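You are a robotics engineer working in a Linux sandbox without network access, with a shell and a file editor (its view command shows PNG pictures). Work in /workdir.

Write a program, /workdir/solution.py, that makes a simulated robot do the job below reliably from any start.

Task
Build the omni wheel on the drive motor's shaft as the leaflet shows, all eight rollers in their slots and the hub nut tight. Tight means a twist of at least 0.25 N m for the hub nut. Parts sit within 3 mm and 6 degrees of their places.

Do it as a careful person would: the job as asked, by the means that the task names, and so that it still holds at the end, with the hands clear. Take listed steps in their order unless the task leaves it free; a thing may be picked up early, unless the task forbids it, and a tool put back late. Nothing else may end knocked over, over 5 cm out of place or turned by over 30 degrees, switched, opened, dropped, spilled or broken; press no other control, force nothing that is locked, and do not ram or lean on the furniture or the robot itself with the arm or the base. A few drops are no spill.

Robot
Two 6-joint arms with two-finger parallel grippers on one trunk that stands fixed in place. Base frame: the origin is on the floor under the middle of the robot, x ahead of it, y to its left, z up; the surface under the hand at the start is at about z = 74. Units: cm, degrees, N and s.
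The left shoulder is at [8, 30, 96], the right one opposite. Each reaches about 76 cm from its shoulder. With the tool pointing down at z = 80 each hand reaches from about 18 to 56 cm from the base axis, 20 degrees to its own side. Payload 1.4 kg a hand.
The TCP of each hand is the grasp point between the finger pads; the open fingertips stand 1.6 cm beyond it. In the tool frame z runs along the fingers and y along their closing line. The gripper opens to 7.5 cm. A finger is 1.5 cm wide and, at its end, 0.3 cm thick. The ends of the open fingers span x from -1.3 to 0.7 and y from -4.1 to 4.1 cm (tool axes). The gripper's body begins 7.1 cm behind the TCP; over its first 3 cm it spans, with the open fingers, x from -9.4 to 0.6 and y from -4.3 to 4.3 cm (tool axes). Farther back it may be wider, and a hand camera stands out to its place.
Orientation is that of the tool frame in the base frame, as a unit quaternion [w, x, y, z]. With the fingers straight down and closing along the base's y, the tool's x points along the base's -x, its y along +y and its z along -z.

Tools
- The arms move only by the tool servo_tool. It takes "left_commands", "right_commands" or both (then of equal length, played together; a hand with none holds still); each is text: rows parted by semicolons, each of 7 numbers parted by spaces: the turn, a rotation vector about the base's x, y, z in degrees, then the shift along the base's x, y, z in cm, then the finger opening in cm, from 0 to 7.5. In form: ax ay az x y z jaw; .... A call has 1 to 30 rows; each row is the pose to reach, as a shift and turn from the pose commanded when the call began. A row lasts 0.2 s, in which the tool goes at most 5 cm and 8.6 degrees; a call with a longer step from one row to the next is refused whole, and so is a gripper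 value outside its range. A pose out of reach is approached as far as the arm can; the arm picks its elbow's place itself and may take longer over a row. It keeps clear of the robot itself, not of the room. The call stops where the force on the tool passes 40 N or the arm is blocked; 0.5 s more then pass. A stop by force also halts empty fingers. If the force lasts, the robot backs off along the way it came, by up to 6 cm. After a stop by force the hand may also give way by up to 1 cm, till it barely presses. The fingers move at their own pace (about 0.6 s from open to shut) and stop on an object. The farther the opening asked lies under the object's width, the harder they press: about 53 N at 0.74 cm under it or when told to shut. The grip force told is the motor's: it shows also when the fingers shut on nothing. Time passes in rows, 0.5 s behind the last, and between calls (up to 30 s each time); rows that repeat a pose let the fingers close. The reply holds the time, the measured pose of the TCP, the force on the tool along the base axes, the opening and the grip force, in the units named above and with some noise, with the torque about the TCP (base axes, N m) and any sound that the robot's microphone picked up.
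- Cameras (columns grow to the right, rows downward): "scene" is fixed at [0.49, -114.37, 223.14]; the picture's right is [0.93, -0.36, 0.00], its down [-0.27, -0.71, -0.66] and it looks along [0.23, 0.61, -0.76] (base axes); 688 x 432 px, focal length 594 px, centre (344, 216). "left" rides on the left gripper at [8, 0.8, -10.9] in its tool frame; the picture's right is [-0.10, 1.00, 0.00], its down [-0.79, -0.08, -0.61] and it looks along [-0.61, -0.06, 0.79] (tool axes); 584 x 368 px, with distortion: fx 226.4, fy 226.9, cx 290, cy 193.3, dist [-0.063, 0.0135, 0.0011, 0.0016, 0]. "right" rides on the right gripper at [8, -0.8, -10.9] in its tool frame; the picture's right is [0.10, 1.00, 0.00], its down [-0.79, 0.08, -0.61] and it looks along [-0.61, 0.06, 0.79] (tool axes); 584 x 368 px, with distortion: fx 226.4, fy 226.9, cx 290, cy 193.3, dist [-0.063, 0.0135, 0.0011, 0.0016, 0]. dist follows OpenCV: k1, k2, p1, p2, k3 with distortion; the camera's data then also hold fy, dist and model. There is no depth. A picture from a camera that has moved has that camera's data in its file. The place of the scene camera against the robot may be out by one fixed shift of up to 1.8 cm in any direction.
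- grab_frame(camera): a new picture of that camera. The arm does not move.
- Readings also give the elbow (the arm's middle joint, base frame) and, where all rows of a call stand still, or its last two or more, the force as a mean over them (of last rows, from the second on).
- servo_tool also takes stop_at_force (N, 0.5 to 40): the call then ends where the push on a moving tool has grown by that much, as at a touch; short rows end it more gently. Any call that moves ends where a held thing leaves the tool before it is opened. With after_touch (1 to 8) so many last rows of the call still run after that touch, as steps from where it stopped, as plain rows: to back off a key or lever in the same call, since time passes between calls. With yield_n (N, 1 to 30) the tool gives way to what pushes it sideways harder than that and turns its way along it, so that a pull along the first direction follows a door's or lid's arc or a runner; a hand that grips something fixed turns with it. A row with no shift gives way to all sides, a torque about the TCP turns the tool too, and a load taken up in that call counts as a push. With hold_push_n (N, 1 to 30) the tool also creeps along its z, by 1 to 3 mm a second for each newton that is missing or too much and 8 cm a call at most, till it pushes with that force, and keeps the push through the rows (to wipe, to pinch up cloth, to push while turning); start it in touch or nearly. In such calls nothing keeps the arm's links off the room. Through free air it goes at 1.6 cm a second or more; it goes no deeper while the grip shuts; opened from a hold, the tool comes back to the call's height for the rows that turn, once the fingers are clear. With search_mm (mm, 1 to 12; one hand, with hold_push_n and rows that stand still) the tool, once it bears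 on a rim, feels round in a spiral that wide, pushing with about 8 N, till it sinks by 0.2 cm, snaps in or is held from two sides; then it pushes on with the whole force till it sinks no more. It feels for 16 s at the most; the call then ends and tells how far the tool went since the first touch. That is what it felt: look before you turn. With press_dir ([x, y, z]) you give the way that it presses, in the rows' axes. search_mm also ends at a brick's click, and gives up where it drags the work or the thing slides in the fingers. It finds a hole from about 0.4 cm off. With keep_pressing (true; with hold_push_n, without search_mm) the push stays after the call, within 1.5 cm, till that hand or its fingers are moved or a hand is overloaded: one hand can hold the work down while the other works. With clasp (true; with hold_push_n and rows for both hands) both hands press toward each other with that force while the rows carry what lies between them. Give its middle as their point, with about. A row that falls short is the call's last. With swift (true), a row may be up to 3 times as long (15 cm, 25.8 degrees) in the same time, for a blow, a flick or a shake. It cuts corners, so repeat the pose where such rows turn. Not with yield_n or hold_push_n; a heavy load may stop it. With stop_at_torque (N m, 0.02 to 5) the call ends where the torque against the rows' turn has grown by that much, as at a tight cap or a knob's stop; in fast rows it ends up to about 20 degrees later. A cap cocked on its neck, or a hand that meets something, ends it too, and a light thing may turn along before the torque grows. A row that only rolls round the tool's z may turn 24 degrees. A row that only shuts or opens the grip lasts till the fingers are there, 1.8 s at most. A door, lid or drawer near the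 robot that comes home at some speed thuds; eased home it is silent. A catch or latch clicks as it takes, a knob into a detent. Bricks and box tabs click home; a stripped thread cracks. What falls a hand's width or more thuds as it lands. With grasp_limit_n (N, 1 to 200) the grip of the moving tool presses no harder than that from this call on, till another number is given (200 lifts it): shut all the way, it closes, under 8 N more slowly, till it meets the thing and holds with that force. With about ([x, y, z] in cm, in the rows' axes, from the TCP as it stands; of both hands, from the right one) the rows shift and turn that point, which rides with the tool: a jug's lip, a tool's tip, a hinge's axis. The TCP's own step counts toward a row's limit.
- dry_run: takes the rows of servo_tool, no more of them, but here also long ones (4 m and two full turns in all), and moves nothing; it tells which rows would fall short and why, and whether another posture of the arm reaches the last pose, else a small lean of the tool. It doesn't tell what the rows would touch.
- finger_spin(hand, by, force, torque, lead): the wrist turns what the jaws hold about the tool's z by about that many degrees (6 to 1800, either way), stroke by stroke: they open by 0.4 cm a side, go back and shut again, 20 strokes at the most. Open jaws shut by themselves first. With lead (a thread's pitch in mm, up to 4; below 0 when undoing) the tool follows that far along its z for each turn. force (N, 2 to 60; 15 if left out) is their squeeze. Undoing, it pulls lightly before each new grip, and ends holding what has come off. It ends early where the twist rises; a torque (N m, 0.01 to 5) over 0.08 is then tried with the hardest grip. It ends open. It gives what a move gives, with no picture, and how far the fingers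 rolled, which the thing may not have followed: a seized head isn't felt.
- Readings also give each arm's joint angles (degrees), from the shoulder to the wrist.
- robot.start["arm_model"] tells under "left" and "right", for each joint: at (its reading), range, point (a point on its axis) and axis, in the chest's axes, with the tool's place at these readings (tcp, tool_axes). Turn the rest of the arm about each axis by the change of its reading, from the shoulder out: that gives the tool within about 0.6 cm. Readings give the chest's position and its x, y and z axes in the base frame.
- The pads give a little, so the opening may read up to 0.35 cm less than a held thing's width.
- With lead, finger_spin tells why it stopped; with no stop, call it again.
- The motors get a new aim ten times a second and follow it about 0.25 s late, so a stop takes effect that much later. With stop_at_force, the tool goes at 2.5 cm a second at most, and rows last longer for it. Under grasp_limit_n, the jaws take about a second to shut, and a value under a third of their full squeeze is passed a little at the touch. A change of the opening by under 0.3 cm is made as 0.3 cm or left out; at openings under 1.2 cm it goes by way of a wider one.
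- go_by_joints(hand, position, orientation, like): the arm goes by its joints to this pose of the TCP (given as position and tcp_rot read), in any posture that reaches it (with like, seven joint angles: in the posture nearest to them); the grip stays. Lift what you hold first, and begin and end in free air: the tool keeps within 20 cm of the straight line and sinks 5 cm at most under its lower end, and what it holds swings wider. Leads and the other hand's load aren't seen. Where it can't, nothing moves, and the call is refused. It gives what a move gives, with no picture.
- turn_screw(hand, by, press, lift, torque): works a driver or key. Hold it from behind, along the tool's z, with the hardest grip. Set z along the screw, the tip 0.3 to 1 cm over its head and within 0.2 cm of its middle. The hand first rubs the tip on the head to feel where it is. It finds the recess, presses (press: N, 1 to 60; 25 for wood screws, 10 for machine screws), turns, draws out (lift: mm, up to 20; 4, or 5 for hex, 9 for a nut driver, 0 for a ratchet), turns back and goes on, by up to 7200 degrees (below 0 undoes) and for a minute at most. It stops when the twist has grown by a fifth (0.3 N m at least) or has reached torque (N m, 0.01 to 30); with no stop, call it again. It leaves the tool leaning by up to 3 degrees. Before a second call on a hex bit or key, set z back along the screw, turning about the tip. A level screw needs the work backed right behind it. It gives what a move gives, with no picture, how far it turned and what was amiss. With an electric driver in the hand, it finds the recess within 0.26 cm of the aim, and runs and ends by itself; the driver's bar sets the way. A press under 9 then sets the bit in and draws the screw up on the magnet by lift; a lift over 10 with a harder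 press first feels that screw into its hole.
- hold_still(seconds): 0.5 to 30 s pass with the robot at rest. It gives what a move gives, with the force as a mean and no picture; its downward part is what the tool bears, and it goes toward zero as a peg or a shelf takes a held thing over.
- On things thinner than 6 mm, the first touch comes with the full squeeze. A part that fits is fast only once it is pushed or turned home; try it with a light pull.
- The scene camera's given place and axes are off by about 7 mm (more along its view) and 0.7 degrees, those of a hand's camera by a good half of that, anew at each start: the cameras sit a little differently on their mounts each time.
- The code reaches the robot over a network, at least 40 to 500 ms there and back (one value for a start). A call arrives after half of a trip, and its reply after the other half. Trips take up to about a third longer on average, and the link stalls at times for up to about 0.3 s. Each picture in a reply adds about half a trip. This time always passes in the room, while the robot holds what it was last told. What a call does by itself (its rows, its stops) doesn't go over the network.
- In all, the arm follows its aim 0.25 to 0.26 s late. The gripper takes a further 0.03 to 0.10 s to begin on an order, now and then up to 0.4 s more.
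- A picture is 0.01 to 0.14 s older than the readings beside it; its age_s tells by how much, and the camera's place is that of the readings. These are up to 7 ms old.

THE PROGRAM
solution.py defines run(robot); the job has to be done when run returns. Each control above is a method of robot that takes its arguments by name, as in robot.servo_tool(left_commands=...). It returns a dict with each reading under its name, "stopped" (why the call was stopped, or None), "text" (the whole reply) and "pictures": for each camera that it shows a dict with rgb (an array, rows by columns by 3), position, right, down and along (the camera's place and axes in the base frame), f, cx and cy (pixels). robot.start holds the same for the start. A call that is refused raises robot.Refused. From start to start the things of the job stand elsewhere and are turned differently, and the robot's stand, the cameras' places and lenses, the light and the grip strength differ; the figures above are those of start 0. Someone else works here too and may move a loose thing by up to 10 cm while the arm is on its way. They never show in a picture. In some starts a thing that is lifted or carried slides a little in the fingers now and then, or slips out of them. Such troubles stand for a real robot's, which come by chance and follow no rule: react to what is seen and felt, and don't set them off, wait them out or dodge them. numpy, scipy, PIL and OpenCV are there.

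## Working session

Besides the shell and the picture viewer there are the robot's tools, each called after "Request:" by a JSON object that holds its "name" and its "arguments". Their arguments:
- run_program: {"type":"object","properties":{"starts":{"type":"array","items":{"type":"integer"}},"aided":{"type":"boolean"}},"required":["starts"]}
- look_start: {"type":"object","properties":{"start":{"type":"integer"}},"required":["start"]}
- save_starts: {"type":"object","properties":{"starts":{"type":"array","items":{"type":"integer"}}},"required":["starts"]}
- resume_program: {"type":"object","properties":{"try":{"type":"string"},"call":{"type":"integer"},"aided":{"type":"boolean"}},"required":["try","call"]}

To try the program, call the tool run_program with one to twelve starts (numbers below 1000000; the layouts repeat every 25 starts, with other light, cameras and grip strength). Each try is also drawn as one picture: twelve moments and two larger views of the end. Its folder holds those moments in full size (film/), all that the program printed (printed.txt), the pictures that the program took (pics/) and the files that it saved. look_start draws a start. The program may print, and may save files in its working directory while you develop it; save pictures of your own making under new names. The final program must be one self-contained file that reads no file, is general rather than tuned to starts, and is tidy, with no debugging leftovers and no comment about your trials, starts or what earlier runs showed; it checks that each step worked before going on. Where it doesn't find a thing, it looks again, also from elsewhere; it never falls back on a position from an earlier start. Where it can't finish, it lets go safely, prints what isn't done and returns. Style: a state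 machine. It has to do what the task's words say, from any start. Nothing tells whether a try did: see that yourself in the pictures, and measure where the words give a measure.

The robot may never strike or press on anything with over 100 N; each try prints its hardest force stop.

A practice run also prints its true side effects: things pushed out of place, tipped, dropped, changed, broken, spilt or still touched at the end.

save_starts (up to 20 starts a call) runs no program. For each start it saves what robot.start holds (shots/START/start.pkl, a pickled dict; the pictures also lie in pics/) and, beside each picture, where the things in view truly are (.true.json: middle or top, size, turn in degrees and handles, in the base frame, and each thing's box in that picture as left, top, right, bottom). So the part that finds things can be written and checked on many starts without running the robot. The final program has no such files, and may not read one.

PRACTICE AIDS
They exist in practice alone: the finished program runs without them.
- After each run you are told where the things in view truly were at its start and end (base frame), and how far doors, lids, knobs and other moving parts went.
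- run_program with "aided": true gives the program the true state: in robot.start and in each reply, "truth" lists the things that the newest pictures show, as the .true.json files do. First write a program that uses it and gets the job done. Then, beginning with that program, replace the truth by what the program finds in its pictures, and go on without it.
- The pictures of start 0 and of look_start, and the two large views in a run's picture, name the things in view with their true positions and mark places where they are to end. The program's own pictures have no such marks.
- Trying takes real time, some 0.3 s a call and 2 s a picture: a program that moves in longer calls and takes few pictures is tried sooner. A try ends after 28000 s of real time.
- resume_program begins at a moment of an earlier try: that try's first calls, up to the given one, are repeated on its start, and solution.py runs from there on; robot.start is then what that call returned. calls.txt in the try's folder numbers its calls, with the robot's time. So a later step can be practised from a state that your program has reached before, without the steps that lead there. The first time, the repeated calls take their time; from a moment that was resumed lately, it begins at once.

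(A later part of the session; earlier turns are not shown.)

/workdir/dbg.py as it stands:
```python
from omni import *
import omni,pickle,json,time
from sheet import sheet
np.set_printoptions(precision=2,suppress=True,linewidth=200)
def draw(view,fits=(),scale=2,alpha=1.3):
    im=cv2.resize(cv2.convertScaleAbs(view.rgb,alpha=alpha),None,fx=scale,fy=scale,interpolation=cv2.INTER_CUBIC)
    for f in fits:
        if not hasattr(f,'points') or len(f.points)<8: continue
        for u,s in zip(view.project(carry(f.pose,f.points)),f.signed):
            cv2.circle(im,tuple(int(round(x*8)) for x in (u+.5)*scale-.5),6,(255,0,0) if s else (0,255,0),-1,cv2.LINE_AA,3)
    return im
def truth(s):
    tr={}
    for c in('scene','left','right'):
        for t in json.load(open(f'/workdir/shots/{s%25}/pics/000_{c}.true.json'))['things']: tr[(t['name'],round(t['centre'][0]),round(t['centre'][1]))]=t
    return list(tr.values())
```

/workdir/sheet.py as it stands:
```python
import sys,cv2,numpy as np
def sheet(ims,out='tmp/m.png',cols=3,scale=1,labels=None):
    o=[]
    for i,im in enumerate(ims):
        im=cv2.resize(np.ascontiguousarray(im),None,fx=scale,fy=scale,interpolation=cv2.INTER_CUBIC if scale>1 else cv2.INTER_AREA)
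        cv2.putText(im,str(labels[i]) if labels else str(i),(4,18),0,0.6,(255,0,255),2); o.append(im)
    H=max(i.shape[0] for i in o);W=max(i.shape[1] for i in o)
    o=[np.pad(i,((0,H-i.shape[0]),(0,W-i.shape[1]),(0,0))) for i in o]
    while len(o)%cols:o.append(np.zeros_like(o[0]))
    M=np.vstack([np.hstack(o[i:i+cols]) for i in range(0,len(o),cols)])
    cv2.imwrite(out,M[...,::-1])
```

```bash
cd /workdir; ls; wc -l src/*.py dev.py dbg.py; cat runs/015_start6/dev.txt | head -150
```

```text
__pycache__
build.sh
dbg.py
dev.py
kin.py
old
omni.py
pics
runs
sheet.py
shots
solution.py
src
start0
tmp
vis.py
   99 src/a_head.py
  171 src/b_shapes.py
  213 src/c_view.py
  224 src/d_arm.py
   82 src/e_bench.py
  143 src/f_plan.py
  233 src/g_task.py
   95 dev.py
   16 dbg.py
 1276 total
SURVEY @0 t=0
  motor [43.86 15.01 74.00] -0.4
  cradle [48.75 -26.21 74.00] 102.6
  cradle [40.31 47.30 74.00] 76.7
  slotted half [30.00 22.76 74.00] 82.7
  cover [33.38 4.15 74.00] 36.0
  hub nut [48.56 -7.39 74.00] 4.5
 err [-0.16 0.09 1.15 -1.34 -0.05 -2.15 -0.66 0.14 0.30 -0.05 -0.02 -0.43] [0.24 -0.04 0.53]
 err [-0.78 2.73 -0.50 3.78 0.13 2.15 0.66 -0.14 1.14 0.07 0.05 -0.28] [0.08 0.23 -0.42]
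CHOOSE @41 t=84
 job left slotted half [30.00 22.76 74.00] -> half cost 0.0 lean 15 tilts 0 0
FETCH @41 t=84
   sweep 42  f[0.10 0.00 0.60] w4.22
   truth [30.8, 22.7, 75.4] yaw -97.0 tilt 0
   fit 43 slotted half q0.89 n307 b-0.03 [-0.33 0.61 -0.03 -0.17 -0.05 0.13]
   glide 44  f[-0.80 -0.30 0.30] w4.22
   truth [30.8, 22.7, 75.4] yaw -97.0 tilt 0
   fit 45 slotted half q0.93 n315 b-0.02 [0.02 0.08 0.09 -0.04 0.06 0.05]
   glide 46  f[-0.20 -0.30 2.00] w4.22
   trim 53 FALSE f[0.10 0.50 1.90] w4.22
   set_jaw 54  f[0.80 -0.10 1.00] w2.52
   glide 55  f[0.20 -0.40 -1.20] w2.52
   truth [30.9, 22.7, 78.1] yaw -96.0 tilt 0
   fit 56 slotted half q0.96 n313 b0.07 [0.02 0.05 0.42 -0.01 0.16 0.03]
CARRY @56 t=104
   sweep 57  off[0.15 0.12 7.42] rot[0.38 0.09 0.56] f[-0.20 -0.70 0.20] w2.52
   truth [44.7, 15.1, 90.4] yaw -179.0 tilt 1
   fit 58 slotted half q0.81 n309 b-0.14 [-0.12 0.01 -0.17 -0.02 -0.02 0.03]
   fit 58 motor q0.73 n95 b0.35 [-0.39 -0.60 -0.10 0.09 -0.12 -0.11]
   glide 59  off[0.18 0.05 6.37] rot[0.25 -0.00 0.09] f[2.10 -0.40 0.30] w2.52
SEAT @59 t=111
   trim 60  off[0.11 -0.06 6.41] rot[0.15 -0.01 -0.03] f[3.20 -0.80 0.10] w2.52
   glide 61  off[0.07 -0.15 3.12] rot[0.07 0.45 -0.39] f[0.70 -0.50 -0.90] w2.52
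   truth [44.7, 14.8, 86.0] yaw 180.0 tilt 1
   fit 62 slotted half q0.90 n304 b-0.07 [-0.08 0.06 -0.07 0.00 0.00 -0.00]
   fit 62 motor q0.79 n88 b0.13 [-0.19 0.89 -0.03 -0.07 0.05 0.03]
   glide 63  off[-0.01 -0.11 3.08] rot[-0.19 -0.27 -0.14] f[-0.90 0.30 -0.90] w2.52
   trim 67  off[0.04 -0.08 3.11] rot[-0.31 -0.27 -0.16] f[-0.90 0.80 -1.40] w2.52
   dip 68  off[0.14 -0.00 2.90] rot[-0.10 0.20 -0.01] f[-3.40 0.40 3.20] w2.52
   rub 69  off[0.05 -0.12 2.90] rot[-0.16 0.09 1.25] f[-0.40 -0.40 4.30] w2.52
   truth [44.8, 14.9, 85.8] yaw -179.0 tilt 1
   fit 70 slotted half q0.92 n306 b-0.06 [0.04 -0.00 -0.07 -0.00 0.00 -0.00]
   glide 71  off[0.03 -0.03 3.57] rot[0.12 -0.61 -0.41] f[2.10 -0.20 -0.70] w2.52
   trim 71  off[0.03 -0.03 3.57] rot[0.12 -0.61 -0.41] f[2.10 -0.20 -0.70] w2.52
   glide 72  off[-0.23 0.00 3.10] rot[0.23 0.32 0.31] f[-0.10 -0.20 -0.20] w2.52
   truth [44.5, 15.0, 86.0] yaw -180.0 tilt 0
   fit 73 slotted half q0.91 n308 b-0.05 [-0.01 0.02 -0.02 0.00 -0.00 -0.00]
   fit 73 motor q0.80 n85 b0.13 [-0.06 -0.07 0.06 -0.01 0.05 -0.04]
   glide 74  off[-0.14 -0.04 3.02] rot[0.36 0.41 -0.34] f[0.10 0.40 -0.30] w2.52
   trim 75  off[0.09 -0.07 3.04] rot[0.26 -0.18 -0.35] f[0.30 -0.30 -0.30] w2.52
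   dip 76  off[0.05 -0.08 2.88] rot[0.38 0.07 -0.45] f[-1.70 1.70 5.10] w2.52
   rub 77  off[0.02 -0.11 2.92] rot[0.51 -0.06 1.18] f[-0.60 1.40 4.30] w2.52
   truth [44.8, 15.0, 85.8] yaw -179.0 tilt 0
   fit 78 slotted half q0.90 n307 b-0.07 [0.03 -0.03 -0.04 -0.00 0.00 0.00]
   glide 79  off[-0.14 0.06 3.05] rot[0.10 0.26 0.04] f[1.40 -0.70 -1.20] w2.52
   trim 81  off[-0.07 -0.02 3.06] rot[-0.09 0.03 -0.21] f[2.10 0.10 -0.30] w2.52
   glide 82  off[-0.07 -0.03 3.08] rot[-0.09 0.03 -0.21] f[1.00 -0.10 -2.00] w2.52
   truth [44.6, 15.0, 85.9] yaw 180.0 tilt 0
   fit 83 slotted half q0.91 n307 b-0.07 [0.00 0.01 -0.04 0.00 -0.00 0.00]
   fit 83 motor q0.83 n88 b0.11 [0.20 0.18 0.21 0.10 0.08 0.08]
   glide 84  off[-0.28 0.01 2.93] rot[0.09 0.66 0.06] f[-2.80 0.80 -1.40] w2.52
   trim 89  off[0.05 -0.08 3.01] rot[-0.08 0.20 0.49] f[-2.00 0.90 -1.60] w2.52
   dip 90  off[0.04 -0.06 2.81] rot[0.04 0.66 0.40] f[-3.30 1.90 4.90] w2.52
   rub 91  off[-0.05 -0.12 2.86] rot[0.41 0.67 1.95] f[-0.50 0.80 2.60] w2.52
   truth [44.8, 15.0, 85.8] yaw -178.0 tilt 1
   fit 92 slotted half q0.94 n307 b-0.04 [0.06 -0.01 -0.01 -0.00 0.00 -0.00]
   glide 93  off[-0.02 -0.18 3.39] rot[0.00 -0.15 -0.43] f[1.70 0.10 -0.10] w2.52
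   trim 94  off[0.03 -0.03 3.39] rot[-0.11 -0.04 -0.45] f[1.60 -0.30 -1.00] w2.52
   glide 95  off[-0.02 -0.08 3.37] rot[-0.21 0.07 0.23] f[3.20 -2.10 -0.70] w2.52
   truth [44.8, 15.0, 86.2] yaw -180.0 tilt 0
   fit 96 slotted half q0.89 n307 b-0.04 [-0.05 -0.02 -0.04 0.00 -0.00 0.00]
   fit 96 motor q0.89 n85 b0.22 [-0.21 -0.16 0.06 0.00 -0.05 -0.05]
   glide 97  off[0.04 -0.10 3.40] rot[-0.04 0.10 0.14] f[1.50 -1.60 -0.20] w2.52
   trim 99  off[0.10 -0.06 3.21] rot[-0.17 -0.26 0.24] f[2.10 -1.00 -0.40] w2.52
   dip 100  off[0.04 -0.04 2.83] rot[-0.06 0.21 0.25] f[-1.10 1.50 5.00] w2.52
   rub 101  off[-0.02 -0.18 2.90] rot[-0.00 0.09 1.53] f[-0.30 2.10 6.00] w2.52
   truth [44.9, 15.0, 85.8] yaw -178.0 tilt 1
   fit 102 slotted half q0.92 n306 b-0.06 [-0.01 0.01 -0.04 -0.00 0.00 -0.00]
   glide 103  off[-0.18 -0.15 3.00] rot[0.22 0.12 -0.21] f[2.10 0.10 -0.20] w2.52
** SETBACK 103 it does not go in
Traceback (most recent call last):
  File "/workdir/dev.py", line 93, in run
    b=B[0]=Builder(r); b.run()
                       ~~~~~^^
  File "/workdir/omni.py", line 956, in run
    state = state()
  File "/workdir/dev.py", line 31, in g
    r=f(self,*a,**k); after(self,r,*a,**k); return r
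  File "/workdir/omni.py", line 1148, in seat
    raise Setback('it does not go in')
omni.Setback: it does not go in
```

```bash
cd /workdir; cat src/a_head.py src/b_shapes.py
```

```text
"""Builds the omni wheel on the motor shaft: slotted half, eight rollers, cover, hub nut.

Everything is found with the hand cameras by fitting the parts' outlines to the pictures.
A survey calibrates both arms; every grasp and insertion is then corrected from a close look.
Units are cm, degrees and newtons; poses are 4x4 matrices, often stacked in arrays.
"""
from functools import cached_property
from itertools import product

import cv2
import numpy as np
from scipy.ndimage import gaussian_filter1d
from scipy.optimize import least_squares, linear_sum_assignment
from scipy.spatial import ConvexHull
from scipy.spatial.transform import Rotation

TABLE = 74.0
BENCH = np.array([[21.0, -54.0], [73.0, 64.0]])   # the part of the table top that is searched


class Setback(Exception):
    """A step did not work; the state machine looks at things afresh and goes on."""


# ---------------------------------------------------------------- rigid geometry

def rot(axis, degrees):
    """Turn about axis 0, 1 or 2."""
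    a = np.radians(degrees)
    T = np.tile(np.eye(4), np.shape(a) + (1, 1))
    i, j = (axis + 1) % 3, (axis + 2) % 3
    T[..., i, i] = T[..., j, j] = np.cos(a)
    T[..., j, i] = np.sin(a)
    T[..., i, j] = -np.sin(a)
    return T


def shift(x, y=0.0, z=0.0):
    v = np.stack(np.broadcast_arrays(x, y, z), -1)
    T = np.tile(np.eye(4), v.shape[:-1] + (1, 1))
    T[..., :3, 3] = v
    return T


def frame(R, p):
    T = shift(*p)
    T[:3, :3] = R
    return T


def inv(T):
    return np.linalg.inv(T)


def carry(T, points):
    """The points (n x 3) of a frame, as seen from outside it."""
    return np.asarray(points, float) @ np.swapaxes(T[..., :3, :3], -1, -2) + (
        T[..., None, :3, 3] if np.ndim(points) > 1 else T[..., :3, 3])


def norm(v):
    return np.linalg.norm(v, axis=-1)


def unit(v):
    return v / np.maximum(norm(v), 1e-9)[..., None]


def gap(A, B):
    """Turn vector and shift that take pose B to pose A."""
    R = A[..., :3, :3] @ np.swapaxes(B[..., :3, :3], -1, -2)
    turn = Rotation.from_matrix(R.reshape(-1, 3, 3)).as_rotvec(degrees=True)
    return np.concatenate([turn.reshape(R.shape[:-1]), A[..., :3, 3] - B[..., :3, 3]], -1)


def nudge(T, step):
    """The inverse of gap: pose T turned about its own origin and shifted."""
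    R = Rotation.from_rotvec(np.array(step[:3], float), degrees=True).as_matrix()
    return frame(R @ T[:3, :3], T[:3, 3] + step[3:6])


def heading(T):
    return np.degrees(np.arctan2(T[..., 1, 0], T[..., 0, 0]))


def tilt(T):
    return np.degrees(np.arccos(np.clip(T[..., 2, 2], -1, 1)))


def level(T, height):
    """Pose T set upright at the given height."""
    return shift(T[0, 3], T[1, 3], height) @ rot(2, heading(T))


def wrap(angle, period=360.0):
    return (angle + period / 2) % period - period / 2


DOWN = rot(1, 180.0)


# ---------------------------------------------------------------- shapes of the things

WOOD, BLUE, YELLOW, RED, GREY, DARK, STEEL = range(7)
COLOURS = np.array([[150, 112, 68], [25, 55, 115], [150, 120, 14], [130, 20, 17],
                    [105, 105, 107], [40, 40, 40], [125, 125, 125]], float)


class Shape:
    """A union of convex solids, each with a colour, and sample points along its edges."""

    def __init__(self, name, solids, period=360.0):
        self.name, self.period = name, period      # it looks the same after a turn by the period
        self.corners = [np.asarray(corners, float) for corners, _ in solids]
        self.colours = np.array([colour for _, colour in solids])
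        self.middles = np.array([c.mean(0) for c in self.corners])
        self.radii = np.array([norm(c - m).max() for c, m in zip(self.corners, self.middles)])
        self.low, self.high = np.vstack(self.corners).min(0), np.vstack(self.corners).max(0)
        self.radius = norm(np.vstack(self.corners)).max()
        self.planes, samples = [], []
        for corners in self.corners:
            hull = ConvexHull(corners)
            faces = hull.equations
            self.planes.append(faces[np.unique(faces.round(4) + 0.0, axis=0, return_index=True)[1]])
            for i, j in product(range(len(faces)), range(3)):
                other = hull.neighbors[i, j]
                if other > i and faces[i, :3] @ faces[other, :3] < 0.99995:
                    a, b = corners[np.delete(hull.simplices[i], j)]
                    length = norm(b - a)
                    count = max(1, round(length / 0.2))
                    samples += [(*a + (b - a) * (k + 0.5) / count, *(b - a) / length, *faces[i, :3],
                                 *faces[other, :3], length / count) for k in range(count)]
        self.edges = self.real_edges(np.array(samples))

    def real_edges(self, edges):
        """Drops the samples on seams between the solids."""
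        point, along, first, second = (edges[:, None, k:k + 3] for k in (0, 3, 6, 9))
        angle = (np.arange(16)[:, None] + 0.37) * np.pi / 8
        ring = point + 0.012 * (np.cos(angle) * first + np.sin(angle) * np.cross(along, first))
        filled = (self.distance(ring.reshape(-1, 3), 0.01) < 1e-4).reshape(-1, 16).sum(1)
        smooth = (first * second).sum((1, 2)) > 0.9
        return edges[np.where(smooth, filled <= 8, (filled <= 7) | ((filled >= 10) & (filled <= 14)))]

    def distance(self, points, reach):
        """A lower bound of the points' signed distance from the shape, good up to reach."""
        result = np.ones(len(points)) * reach
        near = np.flatnonzero(np.maximum(self.low - points, points - self.high).max(1) < reach)
        for planes, middle, radius in zip(self.planes, self.middles, self.radii):
            i = near[norm(points[near] - middle) < radius + np.maximum(result[near], 0)]
            result[i] = np.minimum(result[i], (points[i] @ planes[:, :3].T + planes[:, 3]).max(1))
        return result

    def cast(self, origin, rays):
        """Depth, colour and surface normal where rays from the origin first meet the shape."""
        depth, colour, normal = np.full(len(rays), np.inf), np.full(len(rays), WOOD), np.zeros_like(rays)
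        offset = self.middles - origin
        near = (offset ** 2).sum(1) - (rays @ offset.T) ** 2 < self.radii ** 2
        for k in np.flatnonzero(near.any(0)):
            i, planes = np.flatnonzero(near[:, k]), self.planes[k]
            slope = rays[i] @ planes[:, :3].T + 1e-12
            reach = -(planes[:, :3] @ origin + planes[:, 3]) / slope
            entries = np.where(slope < 0, reach, -np.inf)
            enter, leave = entries.max(1), np.where(slope > 0, reach, np.inf).min(1)
            hit = (enter > 0) & (enter < leave) & (enter < depth[i])
            i = i[hit]
            depth[i], colour[i], normal[i] = enter[hit], self.colours[k], planes[entries[hit].argmax(1), :3]
        return depth, colour, normal


def prism(outline, bottom, top):
    return np.array([[x, y, z] for z in (bottom, top) for x, y in outline], float)


def box(x0, x1, y0, y1, bottom, top):
    return prism([(x0, y0), (x1, y0), (x1, y1), (x0, y1)], bottom, top)


def lathe(*profile, sides=32):
    angles = np.arange(sides) * 2 * np.pi / sides
    return np.array([[r * np.cos(a), r * np.sin(a), z] for r, z in profile for a in angles])


def around(solids, count, colour):
    return [(carry(rot(2, 360 * k / count), solid), colour) for k in range(count) for solid in solids]


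def wheel_solids(colour, hole, hub, spoke, heads):
    """A hub with a square hole and eight spokes; heads lists the steps of their ends: from, to, height."""
    arc = [(2.61 * np.cos(a), 2.61 * np.sin(a)) for a in np.linspace(-np.pi / 4, np.pi / 4, 11)]
    slope = np.tan(np.pi / 8)
    arms = [carry(rot(2, 22.5), box(2.5, 5.6, -0.3, 0.3, 0, spoke))]
    arms += [prism([(a, 1.7), (b, 1.7), (b, b * slope), (a, a * slope)], 0, height) * [1, side, 1]
             for a, b, height in heads for side in (1, -1)]
    return around([prism([(hole, -hole), *arc, (hole, hole)], 0, hub)], 4, colour) + around(arms, 8, colour)


def cradle_solids():
    notches = [-9] + [y + d for y in CRADLE_SEATS[:, 1, 3] for d in (-0.32, 0.32)] + [9]
    wall = [box(1.72, 2.46, -9, 9, 0.5, 1.85)]
    wall += [box(1.72, 2.46, a, b, 1.85, 2.3) for a, b in zip(notches[::2], notches[1::2])]
    return [(box(-3.1, 3.1, -9, 9, 0, 0.5), GREY)] + around(wall, 2, GREY)


def roller_solids():
    barrel = lathe(*[(1.3 - 0.2 * f * f, 1.6 * f) for f in np.linspace(-1, 1, 7)], sides=24)
    solids = [(barrel, DARK), (lathe((0.65, -1.66), (0.65, 1.66), sides=16), STEEL),
              (lathe((0.25, -2.15), (0.25, 2.15), sides=16), STEEL)]
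    return [(corners[:, [2, 0, 1]], colour) for corners, colour in solids]


def nut_solids():
    angles = np.linspace(-1, 1, 5) * np.pi / 12
    rim = [(r * np.cos(a), r * np.sin(a)) for a, r in zip(angles, 2.4 - 0.18 * np.linspace(-1, 1, 5) ** 2)]
    return around([prism([(0.41, 0.11), (0.41, -0.11), *rim], 0, NUT_HEIGHT)], 12, RED)


def finger_solids(side):
    sections = [[(x, side * y, z) for x in (back, front) for y in (0.024, 0.024 + thickness)]
                for z, back, front, thickness in FINGER_SECTIONS]
    return [(np.array(a + b), DARK) for a, b in zip(sections, sections[1:])]


COLLAR, SQUARE_TOP, STUD_TOP = 7.65, 10.38, 12.67       # heights on the motor
HUB, BOSS_TOP, COVER_HEIGHT, NUT_HEIGHT = 1.17, 2.8, 1.76, 1.75
FINGER_SECTIONS = np.array([(1.6, -0.67, 0.636, 0.277), (-0.8, -2.37, 0.566, 0.712), (-5.3, -5.14, 0.765, 2.37)])
CRADLE_SEATS = shift(0, (np.arange(4) - 1.5) * 4.6, 2.1)
SLOTS = rot(2, 45.0 * np.arange(8)) @ shift(6.0, 0, 0.85) @ rot(2, 90.0)     # a roller's axis is its x

MOTOR = Shape('motor', [
    (box(-5, 5, -5, 5, 0, 0.6), GREY), (lathe((2.42, 0.6), (2.42, 4.4)), DARK),
    (lathe((2.68, 4.4), (2.68, 6.62)), STEEL), (lathe((1.8, 6.62), (1.8, COLLAR)), STEEL),
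    (np.vstack([box(-0.69, 0.69, -0.69, 0.69, COLLAR, SQUARE_TOP - 0.13),
                box(-0.56, 0.56, -0.56, 0.56, COLLAR, SQUARE_TOP)]), STEEL),
    (lathe((0.41, SQUARE_TOP), (0.41, STUD_TOP - 0.15), (0.29, STUD_TOP), sides=20), STEEL)], 90)
HALF = Shape('slotted half',
             wheel_solids(BLUE, 0.715, HUB, 1.12, [(4.59, 5.72, 1.12), (5.72, 6.29, 0.6), (6.29, 6.65, 1.12)])
             + around([prism([(0.715, -0.715), (1.3, -1.3), (1.3, 1.3), (0.715, 0.715)], HUB, BOSS_TOP)], 4, BLUE), 90)
COVER = Shape('cover', wheel_solids(YELLOW, 1.32, COVER_HEIGHT, 0.78, [(4.59, 6.65, 0.78)]), 90)
NUT = Shape('hub nut', nut_solids(), 30)
ROLLER = Shape('roller', roller_solids(), 180)
CRADLE = Shape('cradle', cradle_solids(), 180)
FINGERS = [Shape('finger', finger_solids(side)) for side in (1, -1)]
PALM = box(-9.4, 1.8, -7.2, 7.2, -11.0, -5.0)


class Thing:
    """A shape at a pose."""

    def __init__(self, shape, pose):
        self.shape, self.pose = shape, pose
        self.grip = None        # its pose in the tool's frame while it is held
        self.cradle = None      # the cradle that a roller lies in

    @property
    def place(self):
        return self.pose[:3, 3]

    def moved(self, motion):
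        return Thing(self.shape, motion @ self.pose)


def cast(things, origin, rays):
    """Depth, colour and surface normal of what the rays meet first."""
    depth, colour, normal = np.full(len(rays), np.inf), np.full(len(rays), WOOD), np.zeros_like(rays)
    for thing in things:
        R = thing.pose[:3, :3]
        d, c, n = thing.shape.cast((origin - thing.place) @ R, rays @ R)
        first = d < depth
        depth[first], colour[first], normal[first] = d[first], c[first], n[first] @ R.T
    return depth, colour, normal
```

```bash
cd /workdir; cat src/c_view.py
```

```text
# ---------------------------------------------------------------- pictures

def contrast_table():
    """For each pair of colours, the mix of channels that steps up by one from the second to the first."""
    table = np.zeros((len(COLOURS), len(COLOURS), 3))
    for (i, inner), (o, outer) in product(enumerate(COLOURS), repeat=2):
        kept, dropped = (outer, inner) if i == DARK else (inner, outer)
        mix = kept - unit(dropped) * (kept @ unit(dropped))     # blind to shadows on the dropped colour
        if norm(mix) < 10:
            mix = np.ones(3) * ((i == DARK) != (o == DARK))
        if mix.any():
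            table[i, o] = mix / (mix @ (inner - outer)) * (inner + outer).sum() / 2
    return table


CONTRAST = contrast_table()


class View:
    """A hand camera's picture with its lens and its pose."""

    def __init__(self, picture, gain=1.0):
        self.rgb = (picture['rgb'] * gain).astype(np.float32)
        self.size = np.array(self.rgb.shape[1::-1])
        self.focal = np.array([picture['f'], picture.get('fy', picture['f'])])
        self.centre = np.array([picture['cx'], picture['cy']])
        self.dist = np.array(picture.get('dist', np.zeros(5)), float)
        axes = np.array([picture['right'], picture['down'], picture['along']]).T
        self.pose = frame(Rotation.from_matrix(axes).as_matrix(), picture['position'])
        self.hidden = np.zeros(self.rgb.shape[:2], bool)      # covered by the hand and what it holds

    @property
    def eye(self):
        return self.pose[:3, 3]

    def project(self, points):
        X = (points - self.eye) @ self.pose[:3, :3]
        xy = X[..., :2] / np.maximum(X[..., 2:], 0.3)
        x, y = np.moveaxis(xy / np.maximum(norm(xy)[..., None] / 2.5, 1), -1, 0)
        k1, k2, p1, p2 = self.dist[:4]
        r2 = x * x + y * y
        g = 1 + k1 * r2 + k2 * r2 * r2
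        return np.stack([x * g + 2 * p1 * x * y + p2 * (r2 + 2 * x * x),
                         y * g + p1 * (r2 + 2 * y * y) + 2 * p2 * x * y], -1) * self.focal + self.centre

    def rays(self, pixels):
        K = np.array([[self.focal[0], 0, self.centre[0]], [0, self.focal[1], self.centre[1]], [0, 0, 1]])
        xy = cv2.undistortPoints(np.array(pixels, float).reshape(-1, 1, 2), K, self.dist).reshape(-1, 2)
        return unit(np.c_[xy, np.ones(len(xy))]) @ self.pose[:3, :3].T

    def ground(self, pixels, height):
        """Where the pixels' rays meet a level plane."""
        rays = self.rays(pixels)
        return self.eye + rays * ((height - self.eye[2]) / np.minimum(rays[:, 2], -1e-3))[:, None]

    def open_at(self, pixels, hidden=None):
        """Which pixels lie in the picture and are not covered."""
        u, v = np.moveaxis(np.clip(pixels.round(), 0, self.size - 1).astype(int), -1, 0)
        inside = ((pixels > 2) & (pixels < self.size - 3)).all(-1)
        return inside & ~(self.hidden if hidden is None else hidden)[v, u]

    def outline(self, things, solids=()):
        mask = np.zeros(self.rgb.shape[:2], np.uint8)
        for corners in [carry(t.pose, c) for t in things for c in t.shape.corners] + list(solids):
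            hull = cv2.convexHull((self.project(corners) * 8).round().astype(np.int32))
            cv2.fillConvexPoly(mask, hull, 1, shift=3)
        return mask

    @cached_property
    def hues(self):
        """Each pixel's nearest colour regardless of brightness; all colourless ones count as grey."""
        rgb = cv2.GaussianBlur(self.rgb, (0, 0), 0.7) + 0.5
        known = COLOURS[:DARK] / COLOURS[:DARK].sum(1, keepdims=True)
        hue = rgb / rgb.sum(2, keepdims=True)
        return ((known ** 2).sum(1) - 2 * hue @ known.T).argmin(2)

    def blobs(self, colour, least, most):
        """Table points of the patches of a colour whose area (cm2) is between least and most."""
        mask = cv2.morphologyEx(((self.hues == colour) & ~self.hidden).astype(np.uint8), cv2.MORPH_CLOSE, np.ones((3, 3)))
        count, labels, stats, _ = cv2.connectedComponentsWithStats(mask)
        for k in 1 + np.flatnonzero(stats[1:count, cv2.CC_STAT_AREA] > 30):
            pixels = np.argwhere(labels == k)[:, ::-1]
            middle = pixels.mean(0)
            a, b, c = self.ground(middle + [[0, 0], [1, 0], [0, 1]], TABLE + 1)
            area = len(pixels) * norm(np.cross(b - a, c - a))
            if least < area < most and (a[:2] > BENCH[0]).all() and (a[:2] < BENCH[1]).all():
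                yield a

    def match(self, shape, pose, turns, reach):
        """Slides the shape's outline over the table; gives the best score (up to 1) and its pose."""
        colour = min(shape.colours[0], GREY)
        pad = reach + 1
        layers = [np.pad(np.where(self.hidden, 0.5, self.hues == c).astype(np.float32), pad, constant_values=0.5)
                  for c in (colour, WOOD)]
        best = (-1.0, pose)
        for T in pose @ rot(2, np.asarray(turns, float)):
            body = self.outline([Thing(shape, T)])
            grown = cv2.dilate(body, np.ones((11, 11)))
            ring = grown - cv2.dilate(body, np.ones((5, 5)))
            if body.sum() < 20 or ring.sum() < 20:
                continue
            u, v, w, h = cv2.boundingRect(grown)
            window = np.s_[v + pad - reach:v + h + pad + reach, u + pad - reach:u + w + pad + reach]
            scores = sum(cv2.matchTemplate(layer[window], (mask[v:v + h, u:u + w] / mask.sum()).astype(np.float32),
                                           cv2.TM_CCORR) for layer, mask in zip(layers, (body, ring))) - 1
            _, score, _, offset = cv2.minMaxLoc(scores)
            if score > best[0]:
                start, end = self.ground(np.array([u + w / 2, v + h / 2]) + [[0, 0], np.array(offset) - reach], T[2, 3] + 0.5)
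                best = (score, shift(*(end - start)) @ T)
        return best


class Fit:
    """Moves a rigid group of things till their edges lie on those of a picture.

    The first thing's pose is held to the prior pose with the given covariance of turn and shift.
    """

    def __init__(self, view, group, others, prior, spread, ranges=(8, 5, 3, 2), hidden=None):
        self.view, self.group, self.others = view, group, others
        self.hidden = view.hidden if hidden is None else hidden
        self.pose, self.bias = group[0].pose, 0.0
        self.quality = self.evidence = self.seen = 0.0
        self.information = np.zeros((6, 6))
        stiffness = np.diag([0.0] * 6 + [6.0])
        stiffness[:6, :6] = np.linalg.inv(spread)
        for k, reach in enumerate(ranges):
            if k in (0, len(ranges) - 2) and not self.sample_edges():
                return
            target, strength = self.measure(reach)
            for _ in range(3):
                miss, J = self.linearise(target)
                weight = self.share * np.minimum(strength / 0.2, 1) / (1 + (miss / (0.25 * reach)) ** 2) / (0.35 * reach) ** 2
                H = J.T @ (J * weight[:, None])
                step = -np.linalg.solve(H + stiffness, J.T @ (weight * miss) + stiffness @ np.r_[gap(self.pose, prior), self.bias])
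                self.pose, self.bias = nudge(self.pose, step), self.bias + step[6]
        self.information = H[:6, :6] - np.outer(H[6, :6], H[6, :6]) / (H[6, 6] + stiffness[6, 6])
        found = self.share * (strength > 0) * (np.abs(miss) < 1.0)
        self.seen = self.share[self.signed].sum()
        self.quality = found[self.signed].sum() / max(self.seen, 4.0)
        self.evidence = (found * np.minimum(strength / 0.1, 1) - 0.4 * self.share).sum()

    @property
    def motion(self):
        return self.pose @ inv(self.group[0].pose)

    def sample_edges(self):
        """Lists the edge points that should show, with their outward normals and colours."""
        view = self.view
        group = [thing.moved(self.motion) for thing in self.group]
        edges = np.vstack([np.c_[carry(t.pose, t.shape.edges[:, :3]),
                                 (t.shape.edges[:, 3:12].reshape(-1, 3) @ t.pose[:3, :3].T).reshape(-1, 9),
                                 t.shape.edges[:, 12]] for t in group])
        sight = edges[:, :3] - view.eye
        first, second = (edges[:, 6:9] * sight).sum(1) < 0, (edges[:, 9:12] * sight).sum(1) < 0
        smooth = (edges[:, 6:9] * edges[:, 9:12]).sum(1) > 0.9
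        keep = np.where(smooth, first != second, first | second) & view.open_at(view.project(edges[:, :3]), self.hidden)
        if keep.sum() < 8:
            return False
        edges, sight = edges[keep], sight[keep]
        pixels = view.project(edges[:, :3])
        along = view.project(edges[:, :3] + edges[:, 3:6] * edges[:, 12:]) - pixels
        normal = unit(along[:, ::-1] * [1, -1])
        rays = view.rays(pixels + np.array([-1.6, -0.25, 0.25, 1.6])[:, None, None] * normal)
        depth, colour, facing = cast(group + self.others, view.eye, rays)
        depth, colour, facing = np.minimum(depth, 1e3).reshape(4, -1), colour.reshape(4, -1), facing.reshape(4, -1, 3)
        flip = depth[2] < depth[1]
        inner, outer = np.where(flip, colour[[2, 1]], colour[[1, 2]])
        shows = (inner != outer) | ((facing[1] * facing[2]).sum(1) < 0.8) | (np.abs(depth[1] - depth[2]) > 0.8)
        keep = (shows & (colour[0] == colour[1]) & (colour[2] == colour[3]) & (inner != WOOD)
                & (np.abs(depth[1:3].min(0) - norm(sight)) < 0.6))
        self.points = carry(inv(self.pose), edges[keep, :3])
        self.normal = np.where(flip[:, None], -normal, normal)[keep]
        self.mix = CONTRAST[inner[keep], outer[keep]]
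        self.signed = self.mix.any(1)
        self.share = np.minimum(norm(along[keep]) / 4, 1)
        return keep.sum() >= 8

    def measure(self, reach):
        """Seeks each edge along its normal; gives the pixels found and their strength, zero for none."""
        pixels = self.view.project(carry(self.pose, self.points))
        offsets = np.arange(-reach - 2, reach + 2.01, 0.5)
        track = pixels[:, None] + offsets[:, None] * self.normal[:, None]
        across = self.normal[:, None, ::-1] * [1, -1]
        rgb = sum(cv2.remap(self.view.rgb, (track + k * across).astype(np.float32), None, cv2.INTER_LINEAR)
                  for k in (-1, 0, 1)) / 3
        light = rgb.sum(2) + 15
        signal = np.where(self.signed[:, None], (rgb * self.mix[:, None]).sum(2) / light.mean(1, keepdims=True), np.log(light))
        slope = -2 * gaussian_filter1d(signal, 1.2, axis=1, order=1)
        slope = np.where(self.signed[:, None], slope, np.abs(slope) * (reach <= 2))
        peak = (slope > 0.04) & (slope >= np.roll(slope, 1, 1)) & (slope >= np.roll(slope, -1, 1))
        score = slope * np.exp(-0.5 * (offsets / reach) ** 2) * peak * self.view.open_at(track, self.hidden)
        best = score[:, 4:-4].argmax(1) + 4
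        a, b, c = (slope[np.arange(len(best)), best + k] for k in (-1, 0, 1))
        good = score[np.arange(len(best)), best] > 0
        offset = offsets[best] + good * 0.25 * (a - c) / np.minimum(a - 2 * b + c, -1e-6)
        return pixels + offset[:, None] * self.normal, b * good

    def linearise(self, target):
        points = carry(self.pose, self.points)
        arm = points - self.pose[:3, 3]
        moves = [np.cross(np.radians(e), arm) for e in np.eye(3)] + list(np.eye(3))
        pixels = self.view.project(points)
        J = [((self.view.project(points + 0.01 * move) - pixels) * self.normal).sum(1) / 0.01 for move in moves]
        return ((pixels - target) * self.normal).sum(1) + self.bias * self.signed, np.stack(J + [1.0 * self.signed], 1)


def spread(turn, move, pose=np.eye(4)):
    """Covariance from the spreads of turn and shift along the axes of a pose."""
    A = np.kron(np.eye(2), pose[:3, :3])
    return A @ np.diag(np.r_[np.ones(3) * turn, np.ones(3) * move] ** 2) @ A.T
```

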